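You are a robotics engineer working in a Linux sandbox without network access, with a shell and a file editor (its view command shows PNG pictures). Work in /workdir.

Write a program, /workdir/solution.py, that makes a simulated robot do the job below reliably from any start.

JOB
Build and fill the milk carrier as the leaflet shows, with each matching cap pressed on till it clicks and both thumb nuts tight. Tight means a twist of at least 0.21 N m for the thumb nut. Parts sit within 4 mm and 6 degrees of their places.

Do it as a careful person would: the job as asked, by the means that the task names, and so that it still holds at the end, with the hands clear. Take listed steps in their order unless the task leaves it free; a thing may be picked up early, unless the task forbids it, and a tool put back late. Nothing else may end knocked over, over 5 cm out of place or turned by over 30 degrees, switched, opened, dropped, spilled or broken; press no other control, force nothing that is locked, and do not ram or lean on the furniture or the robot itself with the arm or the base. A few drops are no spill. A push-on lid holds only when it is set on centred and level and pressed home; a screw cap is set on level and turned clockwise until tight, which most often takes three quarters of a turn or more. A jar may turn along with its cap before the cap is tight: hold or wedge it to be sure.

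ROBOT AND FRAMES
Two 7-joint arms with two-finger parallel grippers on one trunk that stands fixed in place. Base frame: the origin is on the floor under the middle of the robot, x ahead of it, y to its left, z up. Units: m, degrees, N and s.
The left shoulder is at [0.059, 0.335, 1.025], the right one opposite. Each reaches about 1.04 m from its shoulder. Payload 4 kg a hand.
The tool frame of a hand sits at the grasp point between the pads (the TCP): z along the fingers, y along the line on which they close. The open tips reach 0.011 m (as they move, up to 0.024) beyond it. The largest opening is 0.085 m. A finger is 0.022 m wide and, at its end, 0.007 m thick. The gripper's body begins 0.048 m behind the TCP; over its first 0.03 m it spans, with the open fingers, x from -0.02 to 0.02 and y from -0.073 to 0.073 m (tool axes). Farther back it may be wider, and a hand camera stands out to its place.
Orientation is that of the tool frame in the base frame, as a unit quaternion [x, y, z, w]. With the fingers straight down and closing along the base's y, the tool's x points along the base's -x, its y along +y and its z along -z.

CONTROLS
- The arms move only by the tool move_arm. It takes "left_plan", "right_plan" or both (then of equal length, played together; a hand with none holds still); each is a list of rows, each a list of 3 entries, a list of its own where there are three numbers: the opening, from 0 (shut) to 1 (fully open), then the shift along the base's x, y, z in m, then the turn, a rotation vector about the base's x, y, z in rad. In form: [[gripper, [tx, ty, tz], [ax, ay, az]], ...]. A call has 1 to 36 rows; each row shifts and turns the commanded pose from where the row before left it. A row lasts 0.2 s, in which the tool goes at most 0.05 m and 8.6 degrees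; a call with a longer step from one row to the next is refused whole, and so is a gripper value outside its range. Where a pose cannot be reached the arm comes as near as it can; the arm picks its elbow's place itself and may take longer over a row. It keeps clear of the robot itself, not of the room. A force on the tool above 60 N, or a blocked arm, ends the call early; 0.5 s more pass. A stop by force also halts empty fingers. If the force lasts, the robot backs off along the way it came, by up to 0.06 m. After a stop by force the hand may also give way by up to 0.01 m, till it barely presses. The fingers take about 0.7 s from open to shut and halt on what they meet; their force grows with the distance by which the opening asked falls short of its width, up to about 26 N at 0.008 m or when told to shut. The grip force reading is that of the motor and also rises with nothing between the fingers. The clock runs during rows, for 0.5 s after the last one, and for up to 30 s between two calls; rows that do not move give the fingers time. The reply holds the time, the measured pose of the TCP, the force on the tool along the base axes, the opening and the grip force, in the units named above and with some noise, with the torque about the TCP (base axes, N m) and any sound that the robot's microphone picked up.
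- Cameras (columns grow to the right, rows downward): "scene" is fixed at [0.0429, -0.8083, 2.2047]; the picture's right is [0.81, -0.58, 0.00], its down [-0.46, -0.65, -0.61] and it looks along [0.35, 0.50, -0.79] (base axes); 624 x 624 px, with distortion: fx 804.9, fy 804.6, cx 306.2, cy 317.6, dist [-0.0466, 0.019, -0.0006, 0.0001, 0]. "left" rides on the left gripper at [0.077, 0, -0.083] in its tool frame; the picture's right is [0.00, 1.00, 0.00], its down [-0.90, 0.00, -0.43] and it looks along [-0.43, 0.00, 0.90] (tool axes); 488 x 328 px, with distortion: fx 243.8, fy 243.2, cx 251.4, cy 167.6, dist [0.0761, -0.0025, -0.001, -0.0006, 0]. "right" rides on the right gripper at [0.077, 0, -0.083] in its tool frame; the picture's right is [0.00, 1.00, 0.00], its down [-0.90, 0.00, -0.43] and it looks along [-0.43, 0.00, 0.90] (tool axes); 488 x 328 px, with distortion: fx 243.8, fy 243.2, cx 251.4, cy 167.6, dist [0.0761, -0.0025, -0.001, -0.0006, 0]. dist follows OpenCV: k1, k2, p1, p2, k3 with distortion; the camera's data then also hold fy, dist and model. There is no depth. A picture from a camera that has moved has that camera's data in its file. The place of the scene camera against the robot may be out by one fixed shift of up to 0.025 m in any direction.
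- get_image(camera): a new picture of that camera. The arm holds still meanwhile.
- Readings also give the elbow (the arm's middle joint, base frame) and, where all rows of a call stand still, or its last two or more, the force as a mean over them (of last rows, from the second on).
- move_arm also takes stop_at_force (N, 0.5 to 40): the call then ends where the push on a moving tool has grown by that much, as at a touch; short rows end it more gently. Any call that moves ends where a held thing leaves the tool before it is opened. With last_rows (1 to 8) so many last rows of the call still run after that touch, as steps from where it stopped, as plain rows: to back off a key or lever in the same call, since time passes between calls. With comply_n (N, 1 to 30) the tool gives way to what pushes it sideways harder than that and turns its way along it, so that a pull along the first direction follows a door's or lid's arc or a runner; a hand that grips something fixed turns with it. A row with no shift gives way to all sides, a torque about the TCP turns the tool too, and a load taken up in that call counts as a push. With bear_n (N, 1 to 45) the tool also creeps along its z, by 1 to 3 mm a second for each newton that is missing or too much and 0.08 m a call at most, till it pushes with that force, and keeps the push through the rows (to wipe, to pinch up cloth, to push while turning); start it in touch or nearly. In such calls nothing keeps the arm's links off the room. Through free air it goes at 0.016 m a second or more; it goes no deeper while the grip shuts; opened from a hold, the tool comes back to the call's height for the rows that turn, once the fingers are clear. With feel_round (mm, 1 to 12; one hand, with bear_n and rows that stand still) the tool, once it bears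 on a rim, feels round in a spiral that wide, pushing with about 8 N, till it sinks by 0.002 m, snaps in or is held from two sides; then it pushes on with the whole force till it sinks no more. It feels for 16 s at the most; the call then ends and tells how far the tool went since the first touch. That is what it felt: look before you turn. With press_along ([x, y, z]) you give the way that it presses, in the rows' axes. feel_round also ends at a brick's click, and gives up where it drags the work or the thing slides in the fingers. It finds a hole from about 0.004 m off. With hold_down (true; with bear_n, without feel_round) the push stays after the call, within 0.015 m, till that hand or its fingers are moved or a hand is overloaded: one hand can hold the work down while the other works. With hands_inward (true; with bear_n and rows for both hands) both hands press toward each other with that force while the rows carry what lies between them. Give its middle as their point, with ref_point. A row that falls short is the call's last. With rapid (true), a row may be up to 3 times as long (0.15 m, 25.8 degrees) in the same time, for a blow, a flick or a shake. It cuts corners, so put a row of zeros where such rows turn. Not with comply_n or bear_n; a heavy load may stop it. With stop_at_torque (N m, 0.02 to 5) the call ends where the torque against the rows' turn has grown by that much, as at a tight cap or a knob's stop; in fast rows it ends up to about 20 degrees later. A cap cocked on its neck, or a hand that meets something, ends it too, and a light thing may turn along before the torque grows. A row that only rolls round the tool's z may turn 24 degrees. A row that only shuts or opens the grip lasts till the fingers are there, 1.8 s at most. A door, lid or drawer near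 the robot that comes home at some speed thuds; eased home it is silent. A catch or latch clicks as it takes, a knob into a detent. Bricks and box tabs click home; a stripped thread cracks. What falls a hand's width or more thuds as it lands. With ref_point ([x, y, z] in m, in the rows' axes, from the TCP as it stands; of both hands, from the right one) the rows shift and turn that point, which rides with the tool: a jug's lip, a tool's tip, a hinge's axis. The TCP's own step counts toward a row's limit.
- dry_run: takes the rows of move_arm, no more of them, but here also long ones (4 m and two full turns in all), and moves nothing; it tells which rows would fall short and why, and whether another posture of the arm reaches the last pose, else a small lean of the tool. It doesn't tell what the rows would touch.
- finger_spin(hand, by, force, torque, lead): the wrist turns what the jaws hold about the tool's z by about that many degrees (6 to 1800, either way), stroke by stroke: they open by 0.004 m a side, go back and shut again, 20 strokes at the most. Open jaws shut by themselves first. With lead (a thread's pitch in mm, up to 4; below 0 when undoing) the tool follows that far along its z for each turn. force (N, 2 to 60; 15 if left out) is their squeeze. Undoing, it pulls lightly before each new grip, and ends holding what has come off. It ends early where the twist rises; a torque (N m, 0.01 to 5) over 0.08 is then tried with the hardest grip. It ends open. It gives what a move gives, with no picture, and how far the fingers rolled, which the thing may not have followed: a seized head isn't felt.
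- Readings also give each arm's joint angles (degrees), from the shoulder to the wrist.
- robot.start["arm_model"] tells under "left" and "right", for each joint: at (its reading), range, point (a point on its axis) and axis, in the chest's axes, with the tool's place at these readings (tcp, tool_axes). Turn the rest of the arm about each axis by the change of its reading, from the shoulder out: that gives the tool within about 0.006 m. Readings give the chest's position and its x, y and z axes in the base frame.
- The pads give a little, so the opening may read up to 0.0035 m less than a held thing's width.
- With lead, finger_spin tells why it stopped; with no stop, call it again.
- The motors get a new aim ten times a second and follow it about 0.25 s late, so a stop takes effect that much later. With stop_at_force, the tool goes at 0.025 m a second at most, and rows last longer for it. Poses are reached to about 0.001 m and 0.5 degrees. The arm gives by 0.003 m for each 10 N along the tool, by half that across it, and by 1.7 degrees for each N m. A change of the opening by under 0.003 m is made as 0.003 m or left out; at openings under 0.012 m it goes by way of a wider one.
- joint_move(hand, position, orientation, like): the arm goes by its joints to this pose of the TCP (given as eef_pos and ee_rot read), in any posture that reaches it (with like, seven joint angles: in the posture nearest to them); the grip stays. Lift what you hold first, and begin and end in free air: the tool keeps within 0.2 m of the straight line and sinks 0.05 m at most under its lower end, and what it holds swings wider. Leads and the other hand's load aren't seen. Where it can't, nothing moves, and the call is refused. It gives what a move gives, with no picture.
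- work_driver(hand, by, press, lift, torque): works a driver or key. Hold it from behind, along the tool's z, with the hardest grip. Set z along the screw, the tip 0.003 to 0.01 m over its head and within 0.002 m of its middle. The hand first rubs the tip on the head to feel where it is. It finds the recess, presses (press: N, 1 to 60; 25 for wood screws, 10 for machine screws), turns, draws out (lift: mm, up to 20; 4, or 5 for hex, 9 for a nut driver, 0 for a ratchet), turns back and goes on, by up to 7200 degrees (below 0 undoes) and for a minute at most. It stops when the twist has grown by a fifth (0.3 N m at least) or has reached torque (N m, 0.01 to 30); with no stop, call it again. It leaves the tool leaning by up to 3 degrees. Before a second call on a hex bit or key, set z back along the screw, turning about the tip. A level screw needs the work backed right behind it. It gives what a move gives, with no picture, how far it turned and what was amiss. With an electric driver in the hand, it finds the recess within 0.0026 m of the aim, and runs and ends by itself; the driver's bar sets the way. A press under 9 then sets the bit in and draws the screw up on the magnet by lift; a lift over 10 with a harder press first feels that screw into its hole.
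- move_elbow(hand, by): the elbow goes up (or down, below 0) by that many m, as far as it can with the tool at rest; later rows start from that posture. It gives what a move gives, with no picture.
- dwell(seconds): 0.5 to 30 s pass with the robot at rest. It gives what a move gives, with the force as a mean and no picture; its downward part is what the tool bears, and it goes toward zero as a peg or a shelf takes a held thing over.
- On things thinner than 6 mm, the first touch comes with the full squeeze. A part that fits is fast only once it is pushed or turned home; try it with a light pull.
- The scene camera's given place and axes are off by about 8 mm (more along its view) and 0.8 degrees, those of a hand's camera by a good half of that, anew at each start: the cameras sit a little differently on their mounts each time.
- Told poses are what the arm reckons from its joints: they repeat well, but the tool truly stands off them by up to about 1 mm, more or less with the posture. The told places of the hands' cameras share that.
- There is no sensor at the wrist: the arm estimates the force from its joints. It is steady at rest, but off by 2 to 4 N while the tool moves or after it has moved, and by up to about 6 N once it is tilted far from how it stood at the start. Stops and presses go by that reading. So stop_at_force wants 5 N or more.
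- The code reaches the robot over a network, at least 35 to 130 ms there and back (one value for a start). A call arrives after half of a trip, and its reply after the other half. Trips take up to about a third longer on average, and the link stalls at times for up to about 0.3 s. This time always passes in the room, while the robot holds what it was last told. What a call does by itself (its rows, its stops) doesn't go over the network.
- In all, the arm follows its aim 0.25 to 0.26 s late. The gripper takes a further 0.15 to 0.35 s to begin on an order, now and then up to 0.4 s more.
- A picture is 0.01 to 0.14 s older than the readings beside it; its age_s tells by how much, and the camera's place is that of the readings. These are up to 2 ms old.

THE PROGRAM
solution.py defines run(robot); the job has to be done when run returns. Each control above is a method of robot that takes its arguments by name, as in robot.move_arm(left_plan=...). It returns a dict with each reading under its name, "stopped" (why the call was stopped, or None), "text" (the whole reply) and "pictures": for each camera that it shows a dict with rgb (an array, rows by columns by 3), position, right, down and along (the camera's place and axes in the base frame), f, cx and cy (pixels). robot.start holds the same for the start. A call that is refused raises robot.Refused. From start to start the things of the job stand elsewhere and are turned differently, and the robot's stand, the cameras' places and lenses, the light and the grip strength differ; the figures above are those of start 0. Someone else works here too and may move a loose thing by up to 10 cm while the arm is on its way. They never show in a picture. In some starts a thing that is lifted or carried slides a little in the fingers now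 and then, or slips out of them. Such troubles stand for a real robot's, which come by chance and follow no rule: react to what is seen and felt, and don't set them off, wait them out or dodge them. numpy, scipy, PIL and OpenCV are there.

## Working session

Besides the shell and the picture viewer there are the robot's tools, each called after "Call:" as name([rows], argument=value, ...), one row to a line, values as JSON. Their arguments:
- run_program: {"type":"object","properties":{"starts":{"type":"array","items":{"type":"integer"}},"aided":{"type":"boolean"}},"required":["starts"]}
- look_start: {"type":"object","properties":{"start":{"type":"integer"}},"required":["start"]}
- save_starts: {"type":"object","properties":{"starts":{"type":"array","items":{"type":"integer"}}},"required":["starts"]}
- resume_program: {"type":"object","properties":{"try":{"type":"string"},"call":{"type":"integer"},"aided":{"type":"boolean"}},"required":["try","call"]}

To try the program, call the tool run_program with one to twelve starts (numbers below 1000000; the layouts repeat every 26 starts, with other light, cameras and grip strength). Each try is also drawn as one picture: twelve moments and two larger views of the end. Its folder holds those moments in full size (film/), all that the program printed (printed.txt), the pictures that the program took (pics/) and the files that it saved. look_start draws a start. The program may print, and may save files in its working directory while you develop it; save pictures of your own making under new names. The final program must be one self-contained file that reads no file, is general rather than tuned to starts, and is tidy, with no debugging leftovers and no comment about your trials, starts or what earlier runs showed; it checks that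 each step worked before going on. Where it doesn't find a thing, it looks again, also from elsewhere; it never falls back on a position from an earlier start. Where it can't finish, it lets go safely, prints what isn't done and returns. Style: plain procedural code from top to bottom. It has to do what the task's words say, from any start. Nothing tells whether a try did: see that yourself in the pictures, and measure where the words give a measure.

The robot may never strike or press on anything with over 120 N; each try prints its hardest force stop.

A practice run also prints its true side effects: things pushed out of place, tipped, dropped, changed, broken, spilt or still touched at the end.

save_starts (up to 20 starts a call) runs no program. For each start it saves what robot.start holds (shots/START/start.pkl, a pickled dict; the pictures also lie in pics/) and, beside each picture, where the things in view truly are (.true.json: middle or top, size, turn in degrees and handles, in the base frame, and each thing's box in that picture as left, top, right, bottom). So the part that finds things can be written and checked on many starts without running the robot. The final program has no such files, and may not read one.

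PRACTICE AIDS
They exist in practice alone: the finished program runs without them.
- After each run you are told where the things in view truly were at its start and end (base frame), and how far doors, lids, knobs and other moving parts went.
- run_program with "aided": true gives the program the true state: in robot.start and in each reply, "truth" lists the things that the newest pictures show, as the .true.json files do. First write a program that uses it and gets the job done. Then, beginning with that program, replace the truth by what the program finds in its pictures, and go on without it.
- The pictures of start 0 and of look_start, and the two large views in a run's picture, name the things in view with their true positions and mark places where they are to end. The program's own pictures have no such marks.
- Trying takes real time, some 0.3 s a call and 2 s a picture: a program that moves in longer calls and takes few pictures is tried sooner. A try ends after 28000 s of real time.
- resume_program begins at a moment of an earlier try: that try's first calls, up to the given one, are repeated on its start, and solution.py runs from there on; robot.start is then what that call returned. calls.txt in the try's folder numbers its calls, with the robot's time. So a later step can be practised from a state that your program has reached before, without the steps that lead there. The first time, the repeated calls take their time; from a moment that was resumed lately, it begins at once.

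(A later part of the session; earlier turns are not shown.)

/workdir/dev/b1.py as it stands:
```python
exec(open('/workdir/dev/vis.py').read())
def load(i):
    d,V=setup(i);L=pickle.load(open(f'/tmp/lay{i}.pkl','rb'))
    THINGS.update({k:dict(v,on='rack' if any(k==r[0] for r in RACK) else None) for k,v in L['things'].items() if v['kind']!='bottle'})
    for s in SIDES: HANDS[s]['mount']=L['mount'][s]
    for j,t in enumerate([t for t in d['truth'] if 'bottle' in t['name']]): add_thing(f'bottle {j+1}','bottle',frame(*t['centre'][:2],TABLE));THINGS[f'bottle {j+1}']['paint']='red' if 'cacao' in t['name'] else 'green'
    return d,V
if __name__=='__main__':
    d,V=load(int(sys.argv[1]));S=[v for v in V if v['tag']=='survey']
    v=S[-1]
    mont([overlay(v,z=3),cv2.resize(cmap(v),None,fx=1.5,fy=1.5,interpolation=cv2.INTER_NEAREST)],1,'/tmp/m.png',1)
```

```bash
cd /workdir && ls && wc -l src/*.py && ls bak dev && cp -r src bak/src_041 && cat dev/sim2.sh && sed -n 1,200p dev/sim.py
```

```text
bak
dev
pics
runs
shots
solution.py
src
start0
   357 src/a_base.py
   244 src/b_models.py
   331 src/c_vision.py
   275 src/c_wvision2.py
   324 src/d_plan.py
   381 src/e_look.py
   538 src/f_handle.py
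   267 src/g_build.py
  2717 total
bak:
src_021
src_022
src_026
src_033
src_033pre
src_034
src_036
src_036a
src_038
src_039
src_040

dev:
__pycache__
b1.py
b2.py
b3.py
b4.py
c1.py
c2.py
cal0.pkl
data.py
e1.py
e10.py
e11.py
e12.py
e13.py
e14.py
e15.py
e16.py
e17.py
e18.py
e19.py
e2.py
e20.py
e21.py
e22.py
e23.py
e24.py
e25.py
e26.py
e27.py
e28.py
e29.py
e3.py
e4.py
e5.py
e6.py
e7.py
e8.py
e9.py
ed.py
f2.py
f3.py
fd.py
fd.sh
fe.py
feas.py
fit.py
head.py
hooks.py
i1.py
inject.py
k1.py
kin.py
lg.sh
lib.py
m1.png
m2.png
make.py
mont.py
off.py
ov.py
p1.py
p2.py
raw.py
reg.py
resume.txt
routes.py
sets.py
show.py
sim.py
sim2.sh
sim3.py
slid.py
survey_data.py
sv.py
t1.py
t2.py
t3.py
vis.py
wrapper.py
x1.py
x2.py
x3.py
x4.py
x5.py
#!/bin/bash
cd /workdir; export OMP_NUM_THREADS=1
python3 dev/sim.py 0 2 $@ > /tmp/s0.txt 2>&1 &
python3 dev/sim.py 1 2 $@ > /tmp/s1.txt 2>&1
wait
cat /tmp/s0.txt /tmp/s1.txt | sort -n | cut -c1-420 | tail -40
# kinematic simulator: python3 dev/sim.py first last [seed]
import sys
ARGS=sys.argv[1:];__name__='sim'
exec(open('/workdir/dev/b1.py').read())
import traceback,os
NOTES=[];COUNT={};REAL={k:globals()[k] for k in ('tool','reading','read_pose')}
def tool(side): return frame_of(HANDS[side]['aim'])
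def reading(side,name): return np.array(HANDS[side]['opening']) if name=='opening' else Q[side].copy()
Q={};WORST={}
def note_posture(side):
    q=Q[side];_,p,a=linkage(side,q[None])
    for k,v in (('wall',-placed(np.linalg.inv(STATE['wall']),p[0,3])[1]*100),('j6',q[5]),('j2',q[1]),('-j6',-q[5]),('-j7',-abs(q[6])),('-j5',-abs(q[4])),('-sw',-abs(a[0,3,2])*100)): WORST[k]=min(WORST.get(k,999),round(v))
def track(side,path):
    for g in frames_of(between(path,0.023,4*DEG)):
        q=Q[side][None];n=(stepped(side,q,linkage(side,q)[0][0],DEG)-q)[0];beyond=Q[side]-np.clip(Q[side],-155,155)
        Q[side]=stepped(side,q,g,-np.clip(n@beyond*0.6,-5,5)*DEG)[0];note_posture(side)
class FakeRobot:
    class Refused(Exception): pass
    def __init__(s,start): s.start=start
    def joint_move(s,hand,like,position,orientation):
        q=np.array([like])
        for _ in range(2): q=stepped(hand,q,tool(hand))
        mid=np.linalg.norm((linkage(hand,(q+Q[hand])/2)[0][0]-tool(hand))[:3,3]);WORST['-dev']=min(WORST.get('-dev',0),-round(mid*1000,1))
        if os.environ.get('W'): print('  swing',hand,COUNT.get('now'),HANDS[hand]['holds'],Q[hand].round().astype(int).tolist(),q[0].round().astype(int).tolist(),'%.3f %.3f'%tuple(comfort(hand,np.vstack([Q[hand],q]))),'room %.3f'%room(HANDS[hand]['aim'],outline_of(hand),obstacles(hand))[0])
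        Q[hand]=q[0];note_posture(hand);COUNT['jm']=COUNT.get('jm',0)+1;return {'stopped':None}
def take_reply(r): return r
def read_pose(side): return HANDS[side]['aim'].copy()
def play(paths,**o):
    for side,path in paths.items():
        hand=HANDS[side];n0=len(NOTES);fine=np.vstack([path[0],between(path,0.01,4*DEG)])
        r=reach(side,fine).min()
        if r<-0.008 and len(paths)==1 and COUNT.get('live'): NOTES.append(f"reach{r*1000:.0f}:{COUNT.get('now')}")
        if len(paths)==1 and COUNT.get('live'):
            o=HANDS[other(side)];g=room(fine,hand_boxes(hand['hold'].width if hand['holds'] else hand['opening']),frame_of(o['aim'])@hand_boxes(o['hold'].width if o['holds'] else o['opening'])).min()
            if g<0.001 and hand['opening']>0: NOTES.append(f'hands{g*1000:.0f}')
        if COUNT.get('live') and hand['opening']>0 or hand['holds']:
            g=room(fine,hand_boxes(hand['hold'].width if hand['holds'] else hand['opening']),boxes_but(hand['holds'],COUNT.get('now'),'floor')).min()
            if g<-0.0015: NOTES.append(f"hit{g*1000:.0f}:{COUNT.get('now')}")
        if os.environ.get('V') and len(NOTES)>n0: print(NOTES[-1],side,[f.name for f in traceback.extract_stack()][-7:-1],path[0].round(2),path[-1].round(2),limits(side,fine).min(1).round(2),[n for n in THINGS if n!=hand['holds'] and room(fine,outline_of(side),boxes_of([n])).min()<0])
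        hand['aim']=path[-1];track(side,path);COUNT['calls']=COUNT.get('calls',0)+1
        if hand['holds']: THINGS[hand['holds']]['at']=tool(side)@hand['grip']
    COUNT['rows']=COUNT.get('rows',0)+max(map(len,paths.values()))
def snap(c): return {}
def locate(*a): return True
def refresh(v): return False
def look_at_load(*a): pass
def find_fallen(n): NOTES.append('FF')
def is_held(s): return True
if os.environ.get('OFF'):
    def mind_elbow(s,p): return 36
def press_on(side,seat): lower(side,seat,0);return True
def push_home(side,seat): lower(side,seat,0);return True
def spin(side,name,*a): HANDS[side].update(holds=None,opening=0.042);THINGS[name]['at']=frame(z=-0.002)@THINGS[name]['at'];return True
def wrap(name,before):
    f=globals()[name]
    def g(*a,**k): before(*a,**k);return f(*a,**k)
    globals()[name]=g
def _take(n,c):
    COUNT['now']=n
    if c['merit']<0.004: NOTES.append(f"low{c['merit']*1000:.0f}:{n}")
    if c['hold'].turns==(90,): NOTES.append('across')
wrap('take',_take)
wrap('set_aside',lambda n,*a,**k:NOTES.append('A'+str(k.get('depth',''))+':'+n.replace(' ','')))
wrap('shift_floor',lambda *a:NOTES.append('F'))
wrap('tighten',lambda n:COUNT.update(now=n))
_cs=choose_slide
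def choose_slide(*a):
    COUNT['now']='bar 1';r=_cs(*a)
    if r: NOTES.append('rake' if r[-1] else 'PUSH')
    return r
_lr=low_route;ROUTES=[]
def low_route(side,goal):
    t=time.process_time();r=_lr(side,goal);COUNT['lrt']=max(COUNT.get('lrt',0),time.process_time()-t)
    if r is None: NOTES.append('HIGH:'+HANDS[side]['holds'].replace(' ',''))
    else:
        g=HANDS[side]['grip'];p=evenly(r,0.016);ROUTES.append((HANDS[side]['holds'],frames_of(p)@g,lowest(p,g@model_of(HANDS[side]['holds'])['boxes'])-TABLE,{n:dict(t) for n,t in THINGS.items()}))
    return r
def scatter(seed):
    rng=np.random.default_rng(seed);T=THINGS['table']['at']
    for n in rng.permutation(loose_things())[:int(ARGS[3]) if len(ARGS)>3 else 2]:
        old=THINGS[n]['at']
        for _ in range(100):
            d=rng.uniform(0.04,0.1)*np.exp(2j*np.pi*rng.random())
            THINGS[n]['at']=frame(d.real,d.imag)@old@frame(yaw=rng.uniform(-.4,.4))
            b=np.linalg.inv(T)@boxes_of([n])[0]
            if gaps(boxes_of([n])[None],np.concatenate([boxes_but(n,'table'),boxes_of(['table'])[:1]]))[0]>0.015 and b[0,3]-abs(b[0,:3]).sum()>0.02 and b[0,3]<0.42 and min(np.linalg.norm((THINGS[n]['at'][:3,3]-HANDS[s]['shoulder'])[:2]) for s in SIDES)<max(0.8,min(np.linalg.norm((old[:3,3]-HANDS[s]['shoulder'])[:2]) for s in SIDES)): break
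        else: THINGS[n]['at']=old
def start(i,seed=None):
    fake={k:globals()[k] for k in REAL};globals().update(REAL);d,V=load(i);globals().update(fake);NOTES.clear();COUNT.clear()
    m=THINGS['floor']['at'][:3,3];T=THINGS['table']['at']
    STATE.update(ceiling=CRUISE,survey=[v for v in V if v['tag']=='survey'],wall=T,sides=[s for s in SIDES if np.linalg.norm(m-HANDS[s]['shoulder'])<0.92] or by_distance(m)[:1])
    choose_parking(T)
    STATE['robot']=FakeRobot(d['start'])
    for s in SIDES: Q[s]=np.array(d['start'][s+'_joint angles'],float);track(s,np.array([HANDS[s]['aim'],parking(s)]));HANDS[s].update(aim=parking(s),opening=0.0)
    WORST.clear()
    for t in THINGS.values(): t.setdefault('on',None);t.setdefault('doubts',0)
    STATE['misses']=0
    for n in named('cap'):
        if not THINGS[n].get('paint'): THINGS[n]['paint']='red' if [THINGS[m].get('paint') for m in named('cap')].count('red')<2 else 'green'
    if seed is not None: scatter(seed*100+i)
    COUNT['live']=True
if ARGS and ARGS[0]!='-':
  for i in ([int(a) for a in ARGS[0].split(',')] if ',' in ARGS[0] else range(int(ARGS[0]),26,int(ARGS[1]))):
    t=time.process_time();start(i,int(ARGS[2]) if len(ARGS)>2 else None);res='ok'
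    for attempt in range(2):
        try:
            if attempt: clear_hands()
            make_room();NOTES.append('|');build();clear_hands();break
        except Trouble as e:
            res='TROUBLE';NOTES.append(f'<{e} @{COUNT.get("now")} {[f.name for f in traceback.extract_tb(sys.exc_info()[2])][-4:]}>')
            pickle.dump((THINGS,{s:dict(h,hold=None) for s,h in HANDS.items()}),open(f'/tmp/simfail{i}.pkl','wb'))
    print(i,res,f"{time.process_time()-t:.0f}s lr{COUNT.get('lrt',0):.1f}",'calls',COUNT['calls'],'jm',COUNT.get('jm',0),*[f'{k} {v}' for k,v in WORST.items()],'|',' '.join(dict.fromkeys(NOTES)),flush=True)
```

```bash
cd /workdir && cat src/a_base.py src/b_models.py
```

```text
"""Build the milk carrier, fill it, cap the bottles and screw the handle on.

Things are modelled as boxes and edges. Colours find them, their edges give their exact
places, and every move is checked against the boxes before it is made.
Lengths are in metres and angles in radians. A "frame" is a 4 x 4 pose. A "pose" of a hand is
(x, y, z, twist, lean about x, lean about y), where twist is the heading of its camera side.
"""
import itertools
from collections import namedtuple

import cv2
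import numpy as np
from scipy.optimize import least_squares
from scipy.sparse import csr_matrix
from scipy.sparse.csgraph import dijkstra
from scipy.spatial import cKDTree
from scipy.spatial.transform import Rotation

DEG = np.pi / 180
TABLE, TABLE_WIDTH = 0.74, 1.0
SIDES = ("left", "right")
DOWN = np.diag([1.0, -1.0, -1.0, 1.0])
UP = np.array([0, 0, 1.0, 0, 0, 0])
NOTHING = np.zeros((0, 4, 4))
WIDEST = 0.085
WRIST, UPPER_ARM, FOREARM = 0.3097, 0.4208, 0.3143
CAMERA_AT = np.array([0.077, 0.0, -0.083])
CAMERA_AXES = np.array([[0, 1, 0], [-0.9027, 0, -0.4303], [-0.4303, 0, 0.9027]]).T

DICE = np.random.default_rng(1)
STATE = {}   # the robot and its last reply
HANDS = {}   # for each hand: shoulder, aim, opening, camera mount, what it holds and how
THINGS = {}  # for each thing found: its kind and its frame


class Trouble(Exception):
    """A step could not be done."""


class Blocked(Trouble):
    """There is no clear way to a pose."""


class Dropped(Trouble):
    """A thing has left the fingers; the arguments are its name and the hand."""


# ---------------------------------------------------------------- geometry

def frame(x=0.0, y=0.0, z=0.0, yaw=0.0, tilt=(0.0, 0.0)):
    result = np.eye(4)
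    result[:3, :3] = cv2.Rodrigues(np.array([0.0, 0.0, yaw]))[0] @ cv2.Rodrigues(np.array([*tilt, 0.0], float))[0]
    result[:3, 3] = x, y, z
    return result


def frames_at(turns, places=0.0):
    result = np.tile(np.eye(4), (len(turns), 1, 1))
    result[:, :3, :3], result[:, :3, 3] = turns.as_matrix(), places
    return result


def random_frames(places):
    return frames_at(Rotation.from_quat(DICE.normal(size=(len(places), 4))), places)


def placed(where, points):
    return np.asarray(points) @ where[:3, :3].T + where[:3, 3]


def yaw_of(where):
    return np.arctan2(where[1, 0], where[0, 0])


def wrapped(angle, period=2 * np.pi):
    return (angle + period / 2) % period - period / 2


def unit(vectors):
    return vectors / (np.linalg.norm(vectors, axis=-1, keepdims=True) + 1e-12)


def box(x0, x1, y0, y1, z0, z1):
    """A box as a matrix whose columns are its three half axes and its middle."""
    result = np.diag([abs(x1 - x0) / 2, abs(y1 - y0) / 2, abs(z1 - z0) / 2, 1.0])
    result[:3, 3] = (x0 + x1) / 2, (y0 + y1) / 2, (z0 + z1) / 2
    return result


def beam(start, end, across):
    """A box from start to end with the half axis `across` and a third one of across[3]."""
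    result = np.eye(4)
    along = (np.array(end) - start) / 2
    result[:3] = np.column_stack([along, across[:3], unit(np.cross(along, across[:3])) * across[3], along + start])
    return result


def cylinder(radius, z0, z1):
    return [frame(yaw=k * 45 * DEG) @ box(-0.96 * radius, 0.96 * radius, -0.4 * radius, 0.4 * radius, z0, z1)
            for k in range(4)]


def gaps(moving, fixed, far=0.03):
    """For each set of boxes in `moving`, its least distance from the `fixed` boxes, up to `far`."""
    result = np.full(len(moving), far)
    if not len(fixed):
        return result
    apart = np.abs(moving[:, :, None, :3, 3] - fixed[:, :3, 3])
    apart -= np.abs(moving[:, :, None, :3, :3]).sum(-1) + np.abs(fixed[:, :3, :3]).sum(-1)
    k, i, j = np.nonzero(apart.max(-1) < far)
    a, b = moving[k, i, :3], fixed[j, :3]
    rows_a, rows_b = a[:, :, :3].transpose(0, 2, 1), b[:, :, :3].transpose(0, 2, 1)
    crossed = np.cross(unit(rows_a)[:, :, None], unit(rows_b)[:, None]).reshape(-1, 9, 3)
    axes = unit(np.concatenate([rows_a, rows_b, crossed + 1e-9], 1))
    gap = np.abs(axes @ (a - b)[:, :, 3:])[..., 0] - np.abs(axes @ a[:, :, :3]).sum(2) - np.abs(axes @ b[:, :, :3]).sum(2)
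    np.minimum.at(result, k, gap.max(1))
    return result


def clear_of(points, boxes):
    """How far each point lies outside all the boxes."""
    result = np.ones(len(points))
    for each in boxes:
        result = np.minimum(result, (np.abs((points - each[:3, 3]) @ unit(each[:3, :3].T).T) - np.linalg.norm(each[:3, :3], axis=0)).max(1))
    return result


def lowest_of(boxes):
    return (boxes[..., 2, 3] - np.abs(boxes[..., 2, :3]).sum(-1)).min(-1)


def hidden(eye, points, boxes, slack=0.0015):
    """Which points a box hides from the eye."""
    if not len(boxes):
        return np.zeros(len(points), bool)
    inverse = np.linalg.inv(boxes)
    start = inverse[:, :3, :3] @ eye + inverse[:, :3, 3]
    step = np.einsum("bij,pj->pbi", inverse[:, :3, :3], points - eye) + 1e-12
    near, far = (-np.sign(step) - start) / step, (np.sign(step) - start) / step
    through = np.minimum(far.min(2), 1) - np.maximum(near.max(2), 0)
    return through.max(1) * np.linalg.norm(points - eye, axis=1) > slack


# ---------------------------------------------------------------- the hands

def tip_of(opening):
    """How far the finger tips reach beyond the TCP."""
    return np.sqrt(0.0602 ** 2 - (opening / 2 - 0.0047) ** 2) - 0.0358


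def hand_boxes(opening):
    tip, half, swing = tip_of(opening), opening / 2, 0.8 * (1 - opening / WIDEST) - 0.119
    boxes = [box(-0.02, 0.02, -0.045, 0.045, -0.08, -0.048), box(-0.0375, 0.0375, -0.044, 0.044, -0.14, -0.075),
             box(-0.056, -0.03, -0.025, 0.025, -0.118, -0.08), box(0.03, 0.1, -0.016, 0.016, -0.118, -0.08),
             box(-0.047, 0.083, -0.047, 0.047, -0.175, -0.133), box(-0.046, 0.046, -0.046, 0.046, -0.36, -0.175)]
    for s in (-1, 1):
        knuckle = np.array([0, s * (0.0306 + 0.0317 * np.cos(swing)), -0.083 + 0.0317 * np.sin(swing)])
        boxes += [box(-0.011, 0.011, s * half, s * (half + 0.008), tip - 0.038, tip),
                  box(-0.009, 0.009, s * half, s * (half + 0.0145), tip - 0.038, tip - 0.008),
                  box(-0.0195, 0.0195, s * (half + 0.001), s * (half + 0.031), tip - 0.06, tip - 0.038),
                  beam([0, s * (half + 0.025), tip - 0.048], knuckle, [0.0195, 0, 0, 0.0075]),
                  box(-0.0195, 0.0195, s * 0.03, knuckle[1] + s * 0.0075, -0.095, knuckle[2] + 0.007)]
    return np.array(boxes)


def frames_of(poses):
    poses = np.atleast_2d(poses)
    turn = Rotation.from_rotvec(poses[:, 3:4] * [0, 0, 1]) * Rotation.from_rotvec(poses[:, [4, 5, 5]] * [1, 1, 0])
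    return frames_at(turn, poses[:, :3]) @ DOWN


def frame_of(pose):
    return frames_of(pose)[0]


def azimuth(side, point):
    away = np.asarray(point)[..., :2] - HANDS[side]["shoulder"][:2]
    return np.arctan2(away[..., 1], away[..., 0])


def poses_of(side, frames, twist_near=None):
    """The poses for tool frames, with the twist that keeps the last joint nearest to its middle."""
    frames = np.reshape(frames, (-1, 4, 4))
    turn = Rotation.from_matrix((frames @ DOWN)[:, :3, :3])
    near = azimuth(side, frames[:, :3, 3] - WRIST * frames[:, :3, 2]) if twist_near is None else twist_near
    twist = near + wrapped(2 * np.arctan2(*turn.as_quat().T[2:]) - near)
    lean = (Rotation.from_rotvec(-twist[:, None] * [0, 0, 1]) * turn).as_rotvec()
    return np.column_stack([frames[:, :3, 3], twist, lean[:, :2]])


def pose_of(side, where, twist_near=None):
    return poses_of(side, where, twist_near)[0]


def other(side):
    return SIDES[side == "left"]


def parking(side):
    heading = HANDS[side]["heading"]
    return np.array([*(HANDS[side]["shoulder"][:2] + 0.41 * np.array([np.cos(heading), np.sin(heading)])), 1.04, heading, 0, 0])


def limits(side, poses):
    """With the elbow on top, the margins of the wrist's distance from the shoulder and from the parked hand, of the upper arm's rise and of the wrist's three joints."""
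    poses = np.atleast_2d(poses)
    frames = frames_of(poses)
    across, along = frames[:, :3, 0], frames[:, :3, 2]
    wrist = frames[:, :3, 3] - WRIST * along
    line = wrist - HANDS[side]["shoulder"]
    distance = np.linalg.norm(line, axis=1)
    line = unit(line)
    cosine = np.clip((distance ** 2 + FOREARM ** 2 - UPPER_ARM ** 2) / (2 * distance * FOREARM), -1, 1)[:, None]
    sine, top = np.sqrt(1 - cosine ** 2), unit([0, 0, 1] - line * line[:, 2:])
    forearm = cosine * line - sine * top
    bend = np.arccos(np.clip((forearm * along).sum(1), -1, 1))
    wring = np.arctan2((np.cross(line, top) * along).sum(1), -((sine * line + cosine * top) * along).sum(1))
    rough = poses[:, 3] - azimuth(side, wrist)
    roll = rough + wrapped(np.arctan2((np.cross(across, forearm) * along).sum(1), (across * forearm).sum(1)) - rough)
    upper = distance[:, None] * line - FOREARM * forearm
    rise = np.arctan2(upper[:, 2], (upper[:, :2] * unit(line[:, :2])).sum(1))
    parked = np.linalg.norm(wrist[:, :2] - parking(other(side))[:2], axis=1)
    angles = np.array([83 * DEG - rise, 135 * DEG - np.abs(wring), 113 * DEG - bend, bend - 18 * DEG, 167 * DEG - np.abs(roll)])
    return np.vstack([0.727 - distance, distance - 0.35, parked - 0.24, 0.2 * angles])


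def reach(side, poses):
    """How far inside the arm's easy reach the poses lie; below zero they lie outside it."""
    return limits(side, poses).min(0)


def between(poses, step=0.045, turn=8 * DEG):
    """The poses after the first one, with as many put between them as the steps need."""
    result = []
    for a, b in zip(poses[:-1], poses[1:]):
        count = int(max(1, np.ceil(np.linalg.norm((b - a)[:3]) / step - 1e-6), np.ceil(np.linalg.norm((b - a)[3:]) / turn - 1e-6)))
        while count > 1 and turned(np.linspace(a, b, count + 1)).max() > turn:
            count += 1
        result.extend(np.linspace(a, b, count + 1)[1:])
    return np.array(result)


def gone(poses):
    """The length of the way up to each pose, with turns counted as the way of a point on a part's rim."""
    return np.concatenate([[0], np.cumsum(np.linalg.norm(np.diff(poses, axis=0) * [1, 1, 1, 0.15, 0.15, 0.15], axis=1))])


def evenly(poses, step):
    """Poses at even steps along the way through these, after the first one, starting and ending gently."""
    way = gone(poses)
    times = np.linspace(0, 1, int(way[-1] / step) + 4)
    speeds = np.minimum(np.minimum(times[1:], 1 - times[:-1]) * len(times), 3)
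    return np.column_stack([np.interp(np.cumsum(speeds) / speeds.sum() * way[-1], way, values) for values in np.transpose(poses)])


def turns(poses):
    axes = frames_of(poses)[:, :3, :3]
    return Rotation.from_matrix(axes[1:] @ axes[:-1].transpose(0, 2, 1)).as_rotvec()


def turned(poses):
    return np.linalg.norm(turns(poses), axis=1)


def tool(side):
    """The tool frame as the arm last read it."""
    return frames_at(Rotation.from_quat([reading(side, "ee_rot")]), reading(side, "eef_pos"))[0]


def reading(side, name):
    return np.array(STATE["reply"][side + "_" + name], float)


def read_pose(side):
    roll = HANDS[side]["roll sign"] * reading(side, "joint angles")[6] * DEG
    where = tool(side)
    return pose_of(side, where, azimuth(side, where[:3, 3] - WRIST * where[:3, 2]) + roll)


def linkage(side, angles):
    """For each set of joint angles: the tool's frame, a point on each joint's axis, and these axes."""
    start = STATE["robot"].start
    model, points, axes = start["arm_model"][side], [], []
    where = frames_at(Rotation.from_matrix([np.transpose(start["chest axes"])]), start["chest position"])
    for point, axis, turn in zip(np.array(model["point"]), unit(np.array(model["axis"])), (angles - model["at"]).T * DEG):
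        where = where @ frames_at(Rotation.from_rotvec(np.outer(turn, axis)), point)
        points.append(where[:, :3, 3])
        axes.append(where[:, :3, :3] @ axis)
        where = where @ frame(*-point)
    return where @ frames_at(Rotation.from_matrix([np.transpose(model["tool_axes"])]), model["tcp"]), np.stack(points, 1), np.stack(axes, 1)


def stepped(side, angles, goal, swing=0.0):
    """The joint angles after the least change that brings the tool to the goal, as the arm itself would make it, and a swing of the elbow."""
    where, points, axes = linkage(side, angles)
    rates = np.concatenate([np.cross(axes, where[:, None, :3, 3] - points), axes], 2).transpose(0, 2, 1)
    rates = np.concatenate([rates, np.linalg.svd(rates)[2][:, 6:]], 1)
    turn = Rotation.from_matrix(goal[:3, :3] @ where[:, :3, :3].transpose(0, 2, 1)).as_rotvec()
    error = np.column_stack([(goal - where)[:, :3, 3], turn, swing * np.sign(np.linalg.det(rates))])
    return angles + np.clip(np.linalg.pinv(rates) @ error[..., None] / DEG, -30, 30)[..., 0]


def begin(robot):
    STATE.clear()
    THINGS.clear()
    STATE.update(robot=robot, reply=robot.start, clicks=0, misses=0)
    for side in SIDES:
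        model = robot.start["arm_model"][side]
        HANDS[side] = {"shoulder": linkage(side, reading(side, "joint angles")[None])[1][0, 1],
                       "roll sign": -np.sign(np.dot(model["axis"][6], model["tool_axes"][2])),
                       "opening": WIDEST, "mount": np.zeros(6), "holds": None, "hold": None, "grip": np.eye(4)}
        HANDS[side]["aim"] = read_pose(side)
        HANDS[side]["heading"] = azimuth(side, HANDS[side]["aim"])


def rows_for(side, path):
    """The arm takes rows to four decimals, so they are rounded in such a way that the errors don't add up."""
    grip = float(np.clip(HANDS[side]["opening"] / WIDEST, 0, 1))
    sums = np.hstack([path[:, :3], np.cumsum(np.vstack([np.zeros(3), turns(path)]), axis=0)])
    return [[grip, row[:3], row[3:]] for row in np.diff(sums.round(4), axis=0).round(4).tolist()]


def take_reply(reply):
    STATE["reply"] = reply
    STATE["clicks"] += "snap" in str(reply.get("heard"))
    for side, hand in HANDS.items():
        if hand["holds"]:
            THINGS[hand["holds"]]["at"] = tool(side) @ hand["grip"]
    return reply


def play(paths, **options):
    """Lead each hand along its path of poses. Returns why the arms were stopped, or None."""
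    plans = {side: rows_for(side, path) for side, path in paths.items()}
    for first in range(0, max(map(len, plans.values())), 36):
        stopped = take_reply(STATE["robot"].move_arm(**{side + "_plan": rows[first:first + 36] for side, rows in plans.items()}, **options))["stopped"]
        if stopped:
            break
    for side, path in paths.items():
        error = pose_of(side, tool(side), path[-1, 3]) - path[-1]
        if not stopped and "bear_n" not in options and (np.abs(error).max() > 0.04 or np.linalg.norm(error[:3]) > 0.007):
            stopped = "fell short"
        if stopped and "row's line" in stopped:
            line = np.vstack([path[0], between(path, 0.0002, 0.2 * DEG)])
            HANDS[side]["aim"] = line[np.argmin(np.linalg.norm((line - path[-1] - error) * [1, 1, 1, 0.03, 0.03, 0.03], axis=1))]
< truncated lines 346-363 >
... 9), "brown": (0.18, 0.45, 0.05, 0.3, -1.2, 0.3),
           "red": (0.42, 9, -0.15, 0.42, -1.6, 9), "green": (-9, -0.2, 0.12, 9, -1.2, 9),
           "olive": (-0.3, -0.03, 0.1, 0.5, -1.3, 0.5), "blue": (-9, -0.22, -9, -0.1, -1.2, 9),
           "yellow": (-0.1, 0.42, 0.55, 9, -0.6, 9), "cream": (-0.15, 0.3, 0.25, 9, 0.35, 9),
           "brass": (0, 0.5, 0.62, 9, -1.4, 9), "dark": (-9, 9, -9, 9, -9, -0.35), "dull": (-0.1, 0.1, -0.12, 0.16, -1.2, 0.6)}


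def colours(*names):
    return sum(2 ** list(COLOURS).index(name) for name in names)


def circle(radius, x=0.0, y=0.0, count=24):
    angles = np.arange(count) * 2 * np.pi / count
    return np.column_stack([x + radius * np.cos(angles), y + radius * np.sin(angles)])


def oblong(half_x, half_y, x=0.0, y=0.0, corner=0.0):
    cut = [(half_x, half_y - corner), (half_x - corner, half_y)] if corner else [(half_x, half_y)]
    half = np.array(cut + [(-a, b) for a, b in cut[::-1]])
    return np.vstack([half, -half]) + [x, y]


def prism(outline, low, high, upright=False, ends=(0, 1), sides=True, spacing=0.004, shortest=0.0):
    """Points on the edges of a prism over a counter-clockwise outline; an upright one lies in the x-z plane.

    Each row holds the point, the edge's direction, the normals of its two faces and their widths.
    """
    outline = np.column_stack([outline, np.zeros(len(outline))])
    steps = np.roll(outline, -1, 0) - outline
    lengths, up = np.linalg.norm(steps, axis=1), np.array([0, 0, 1.0])
    normals = np.cross(unit(steps), up)
    lines = []
    for i, start in enumerate(outline):
        if lengths[i] > shortest:
            lines += [(start + up * (low, high)[end], steps[i], up * (2 * end - 1), normals[i],
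                       np.ptp(outline @ normals[i]), high - low) for end in ends]
        if sides:
            lines.append((start + up * low, up * (high - low), normals[i - 1], normals[i], lengths[i - 1], lengths[i]))
    rows = []
    for start, step, first, second, *widths in lines:
        count = max(1, int(np.linalg.norm(step) / spacing))
        rows += [[*(start + step * (k + 0.5) / count), *unit(step), *first, *second, *widths] for k in range(count)]
    rows = np.array(rows)
    if upright:
        rows[:, :12] = (rows[:, :12].reshape(-1, 4, 3)[:, :, [0, 2, 1]] * [1, -1, 1]).reshape(-1, 12)
    return rows


def ring(radius, height, count=12):
    return prism(circle(radius, count=count), height - 0.005, height, ends=(1,), sides=False)


def probes(*groups):
    """Points with the colours expected there, from (colours, points in plan, height).

    Colours below zero are ones that must not be there. Each group counts alike. The first point is the key one.
    On round things, x points to the camera.
    """
    return np.array([[x, y, z, tint, 1 / len(plan) / len(groups)] for tint, plan, z in groups for x, y in plan])


def kind(boxes, edges, samples=None, height=TABLE, symmetry=0):
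    """`height` is that of its frame on the table, `symmetry` the turn after which it looks the same, 0 for round things."""
    edges = np.vstack(edges)
    return {"boxes": np.array(boxes), "edges": edges, "probes": samples, "height": height, "symmetry": symmetry,
            "radius": np.linalg.norm(edges[:, :2], axis=1).max()}


def cross_edges(places, y0, y1, z, count):
    """Short edges across a board at these places on each side of its middle, closely sampled so that they weigh against its long ones."""
    return np.array([[s * x, y, z, 0, 1, 0, 0, 0, 1, 0, 0, -1, 1, 1]
                     for x in places for s in (-1, 1) for y in np.linspace(y0 + 0.0015, y1 - 0.0015, count)])


def board(length, thickness, height, slots=(), top=()):
    """A plain board, with slots given as (left, right, mouth, end) and with the places of the short edges across its top."""
    edges = [prism(oblong(length / 2, thickness / 2), 0, height), cross_edges([length / 2, *top], -thickness / 2, thickness / 2, height, 9)]
    for left, right, mouth, end in slots:
        slot = prism(oblong((right - left) / 2, abs(end - mouth) / 2, (left + right) / 2, (mouth + end) / 2)[::-1], -thickness / 2, thickness / 2, True, sides=False, spacing=0.002)
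        edges[0] = edges[0][(np.abs(edges[0][:, 2] - mouth) > 1e-4) | (edges[0][:, 0] < left) | (edges[0][:, 0] > right)]
        edges.append(slot[np.abs(slot[:, 2] - mouth) > 0.003])
    return kind([box(-length / 2, length / 2, -thickness / 2, thickness / 2, 0, height)], edges, symmetry=np.pi)


def end_board():
    boxes = [box(-0.083, 0.083, -0.005, 0.005, 0, 0.079), box(-0.0242, 0.0242, -0.005, 0.005, 0.079, 0.16)]
    half = [(0.083, 0), (0.083, 0.079), (0.0242, 0.166)]
    edges = [prism(half + [(-x, z) for x, z in half[::-1]], -0.005, 0.005, True)]
    edges[0] = edges[0][(edges[0][:, 2] < 0.162) | (np.abs(edges[0][:, 0]) > 0.011)]
    for s in (-1, 1):
        boxes += [beam([s * 0.0623, 0, 0.065], [s * 0.0038, 0, 0.152], [0, 0.005, 0, 0.025]),
                  box(s * 0.01, s * 0.0242, -0.005, 0.005, 0.16, 0.166), box(s * 0.0285, s * 0.0515, -0.005, 0.005, -0.012, 0),
                  box(s * 0.0075, s * 0.063, 0.005, 0.011, 0, 0.071), box(s * 0.075, s * 0.083, 0.005, 0.011, 0, 0.071)]
        edges.append(prism(oblong(0.0277, 0.003, s * 0.0353, 0.008), 0, 0.071, ends=(1,), sides=False, shortest=0.01))
    edges += [cross_edges([x], -0.005, 0.005, z, 7) for x, z in ((0.01, 0.1603), (0.0101, 0.1633), (0.0242, 0.165), (0.083, 0.0783))]
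    edges += [cross_edges([0.0831], -0.005, 0.011, 0.0005, 9), cross_edges([0.008, 0.063, 0.0757, 0.0815], 0.006, 0.011, 0.071, 4)]
    return kind(boxes, edges, height=TABLE + 0.012, symmetry=2 * np.pi)


def bore(radius, low, high, count=8):
    """The rims of a round hole, as far as they can be seen from its two ends."""
    return prism(circle(radius, count=count)[::-1], low, high, sides=False)


def disc(radius, tint, boxes, edges):
    return kind(boxes, edges, probes((tint, circle(0.65 * radius, count=8), 0.016), (colours("dull"), circle(radius + 0.016, count=12), 0.007)))


def patch(places, heights, depth):
    return list(itertools.product(places, (-depth, depth), heights))


def pad_strips():
    """The light strips on the sides of the shut pads, with x toward the wrist and z toward the camera."""
    edges = np.vstack([prism(oblong(0.017, 0.0025, -0.0037, s * 0.00323), 0, 0.011, ends=(1,), sides=False, spacing=0.0015) for s in (-1, 1)])
    edges[:, 9:] = 0, 0, -1, 1, 1
    return kind([box(-0.024, 0.01, -0.005, 0.005, 0, 0.001)], [edges], symmetry=np.pi)


GREY, WHITE, WOOD, BLUE, OLIVE = map(colours, ("grey", "white", "wood", "blue", "olive"))
PAINT = colours("red", "green")
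MORTISES = [(x, y) for x in (-0.04, 0.04) for y in (-0.091, 0.091)]
ROD, ROD_TOP = 0.108, 0.193
SHEET, PADS = frame(tilt=(0, 30 * DEG)), frame(tilt=(0, 90 * DEG))
KINDS = {
    "floor": kind([box(-0.088, 0.088, -0.124, 0.124, -0.016, 0)]
                  + [box(-0.003, 0.003, y - 0.003, y + 0.003, 0, ROD_TOP) for y in (-ROD, ROD)],
                  [prism(oblong(0.088, 0.124, corner=0.01), -0.016, 0, ends=(1,), sides=False, shortest=0.02, spacing=0.005)]
                  + [prism(oblong(0.0125, 0.0056, *at)[::-1], -0.016, 0, ends=(1,), sides=False) for at in MORTISES],
                  probes((WOOD, np.vstack([[0, 0], oblong(0.078, 0.114, corner=0.05), oblong(0.078, 0.114)]), 0),
                         (-WOOD, oblong(0.1, 0.136, corner=0.05), -0.008), (colours("dark"), MORTISES, 0)),
                  TABLE + 0.016, np.pi),
    "rack": kind([box(-0.1, 0.1, -0.089, 0.182, 0, 0.018)],
                 [prism(oblong(0.1, 0.1355, y=0.0465), 0, 0.018, ends=(1,), sides=False, spacing=0.006)],
                 probes((colours("wood", "brown"), [(0, 0)] + [(x, y) for x in (-0.02, 0.02) for y in (0.11, 0.158)], 0.06),
                        (OLIVE, [(x, y) for x in (0, -0.07, 0.07) for y in (0.036, 0.07)], 0.07),
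                        (WOOD, [(x, y) for x in (-0.092, 0.092) for y in (-0.08, -0.04, 0.02, 0.06)], 0.02),
                        (GREY, [(x, y) for x in (-0.118, 0.118) for y in (-0.07, 0, 0.06)] + [(-0.06, -0.1), (0.06, -0.1)], 0.01)),
                 symmetry=2 * np.pi),
    "table": kind([box(-0.9, 0.8, 0, 0.2, 0, 1.0), box(0, 0.8, -1.2, 0, -0.05, -0.001)],
                  [prism([(0, 0), (0, -0.8), (0.001, -0.001), (0.5, 0)], -0.001, 0, ends=(1,), sides=False, spacing=0.012)],
                  probes((GREY, [(0.025, -0.025), (0.15, -0.025), (0.3, -0.025), (0.45, -0.025)], 0),
                         (GREY, [(0.015, -0.1 * k) for k in range(1, 9)], 0),
                         (-GREY, [(0.1 * k, 0.012) for k in range(5)], 0),
                         (-GREY, [(-0.015, -0.1 * k) for k in range(1, 9)], 0)), symmetry=2 * np.pi),
    "leaflet": kind([SHEET @ box(0, 0.004, -0.21, 0.21, 0, 0.3)],
                    [prism([(0, 0.21), (0, -0.21), (0.001, -0.21), (0.001, 0.21)], 0, 0.001, ends=(1,), sides=False, shortest=0.1, spacing=0.008)],
                    probes((WHITE, [(0.007, 0.05 * k) for k in (0, -4, -3, -2, -1, 1, 2, 3, 4)], 0.012),
                           (GREY, [(-0.012, 0.05 * k) for k in range(-4, 5)], 0),
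                           (WHITE, [(0.03, -0.203), (0.03, 0.203)], 0.052), (GREY, [(0.02, -0.225), (0.02, 0.225)], 0.035)),
                    symmetry=2 * np.pi),
    "pads": pad_strips(),
    "end board": end_board(),
    "long divider": board(0.171, 0.012, 0.06, [(x - 0.0035, x + 0.0035, 0.06, 0.03) for x in (-0.018, 0.018)], (0.013, 0.023)),
    "side board": board(0.171, 0.008, 0.07),
    "short divider": board(0.128, 0.006, 0.06, [(-0.0065, 0.0065, 0, 0.03)]),
    "block": kind([box(-0.026, 0.026, -0.0115, 0.0115, 0, 0.098), box(-0.006, 0.006, -0.006, 0.006, 0.098, 0.104)],
                  [prism(circle(0.004, count=16) + np.repeat(oblong(0.0228, 0.0087), 4, 0), 0.001, 0.099, ends=()),
                   prism(oblong(0.0267, 0.0126, corner=0.003), 0.001, 0.099, sides=False, spacing=0.002, shortest=0.01), ring(0.0085, 0.104, 20)],
                  probes((BLUE, np.vstack([[0, 0], oblong(0.02, 0.007)]), 0.04), (BLUE, oblong(0.02, 0.007), 0.099), (WHITE, [(0, 0)], 0.104),
                         (-BLUE, oblong(0.036, 0.022, corner=0.015), 0.11)), symmetry=np.pi),
    "bottle": kind(cylinder(0.027, 0, 0.1) + cylinder(0.022, 0.1, 0.116) + cylinder(0.0165, 0.116, 0.14),
                   [ring(0.0166, 0.1396, 36), prism(circle(0.0271), 0.043, 0.084, spacing=0.006), prism(circle(0.0268), 0.001, 0.04, ends=(0,), sides=False)],
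                   probes((PAINT, [(0.026, 0), (0.023, -0.013), (0.023, 0.013)], 0.052), (PAINT, [(0.026, 0), (0.017, -0.019), (0.017, 0.019)], 0.075),
                          (-PAINT, [(0.027, 0)], 0.015), (-PAINT, [(0.025, 0), (0, -0.034), (0, 0.034)], 0.1),
                          (WHITE | GREY, circle(0.012, count=6), 0.14), (WHITE, circle(0.012, count=6), 0.14))),
    "cap": disc(0.02, PAINT, cylinder(0.02, 0, 0.016), [prism(circle(0.02), 0, 0.016), bore(0.0175, 0, 0.014, 24)[::2]]),
    "nut": disc(0.014, colours("yellow", "cream"), cylinder(0.014, 0.006, 0.016) + cylinder(0.007, 0, 0.006),
                [prism(circle(0.014), 0.006, 0.016), prism(circle(0.007, count=16), 0, 0.006, ends=(0,)), bore(0.0035, 0, 0.016)]),
    "bar": kind([box(-0.12, 0.12, -0.0085, 0.0085, 0, 0.016)],
                [prism(oblong(0.12, 0.0085), 0, 0.016)] + [bore(0.004, 0, 0.016, 16) + np.eye(14)[0] * x for x in (-ROD, ROD)],
                probes((colours("brown"), [(0.023 * k, 0) for k in (0, -5, -4, -3, -2, -1, 1, 2, 3, 4, 5)], 0.014),
                       (colours("dull"), [(x, y) for x in (-0.09, 0, 0.09) for y in (-0.022, 0.022)], 0.008),
                       (colours("dull"), [(-0.132, 0), (0.132, 0)], 0.008)), symmetry=np.pi),
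}
# For each part, colours (below zero: ones that must not show) and points at its skin that have them. The lettering tells which way up a side board is.
DYES = {"end board": [(-GREY, patch((-0.06, 0, 0.06), (0.01, 0.04, 0.08), 0.005) + patch((0,), (0.115, 0.15), 0.005))],
        "long divider": [(-GREY, patch((-0.08, -0.04, 0, 0.04, 0.08), (0.005, 0.055), 0.005))],
        "side board": [(OLIVE, patch((-0.08, -0.04, 0, 0.04, 0.08), (0.005, 0.065), 0.003)), (-OLIVE, patch(np.arange(-5.5, 6) / 100, (0.029,), 0.004))],
        "short divider": [(-GREY, patch((-0.058, -0.02, 0.02, 0.058), (0.005, 0.055), 0.002))],
        "bar": [(-GREY, patch(np.linspace(-0.115, 0.115, 9), (0.003, 0.013), 0.005))],
        "block": [(BLUE, patch((-0.022, 0.022), (0.004, 0.035, 0.065, 0.096), 0.009)), (-BLUE, patch((-0.004, 0.004), (0.102,), 0.004))],
        "bottle": [(PAINT, [(x, y, z) for x, y in circle(0.026, count=12) for z in (0.048, 0.079)])],
        "cap": [(PAINT, [(x, y, z) for x, y in circle(0.017, count=8) for z in (0.003, 0.013)])],
        "nut": [(colours("yellow", "cream", "brass"), [(x, y, z) for x, y in circle(0.0115, count=8) for z in (0.008, 0.014)])]}
# The boards in the rack: name, kind and the place of each one's foot.
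RACK = [("short divider 1", "short divider", -0.068, 0.005), ("short divider 2", "short divider", -0.036, 0.005),
        ("long divider", "long divider", 0.0, 0.005), ("side board 1", "side board", 0.036, 0.005),
        ("side board 2", "side board", 0.07, 0.005), ("end board 1", "end board", 0.11, 0.018), ("end board 2", "end board", 0.158, 0.018)]
PLAIN = ("long divider", "side board", "short divider", "bar")
LOOSE = {"block": 2, "bottle": 4, "bar": 1, "cap": 4, "nut": 2}


def add_thing(name, of_kind, where, on=None):
    THINGS[name] = {"kind": of_kind, "at": where, "on": on, "doubts": 0}


def named(of_kind):
    return sorted(name for name, thing in THINGS.items() if thing["kind"] == of_kind)


def members(name):
    """A thing and the parts that it carries, as the rack and the floor do."""
    return [name] + [part for part, thing in THINGS.items() if thing["on"] == name]


def loose_things():
    held = [hand["holds"] for hand in HANDS.values()]
    return [name for name, thing in THINGS.items() if thing["kind"] in LOOSE and not thing["on"] and name not in held]


def is_astray(name):
    """Whether a part is neither in the rack or the carrier nor upright on the table."""
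    where = THINGS[name]["at"]
    return not THINGS[name]["on"] and (where[2, 2] < 0.998 or where[2, 3] > model_of(name)["height"] + 0.003)


def from_edge(points):
    """How far points lie inside the table's two open edges."""
    local = placed(np.linalg.inv(THINGS["table"]["at"]), points)
    return np.minimum(local[..., 0], TABLE_WIDTH + local[..., 1])


def set_frame(name, where):
    shift = where @ np.linalg.inv(THINGS[name]["at"])
    for part in members(name):
        THINGS[part]["at"] = shift @ THINGS[part]["at"]


def model_of(name):
    return KINDS[THINGS[name]["kind"]]


def boxes_of(names):
    return np.concatenate([NOTHING] + [THINGS[name]["at"] @ model_of(name)["boxes"] for name in names])


def boxes_but(*names):
    return boxes_of([name for name in THINGS if name not in names])
```

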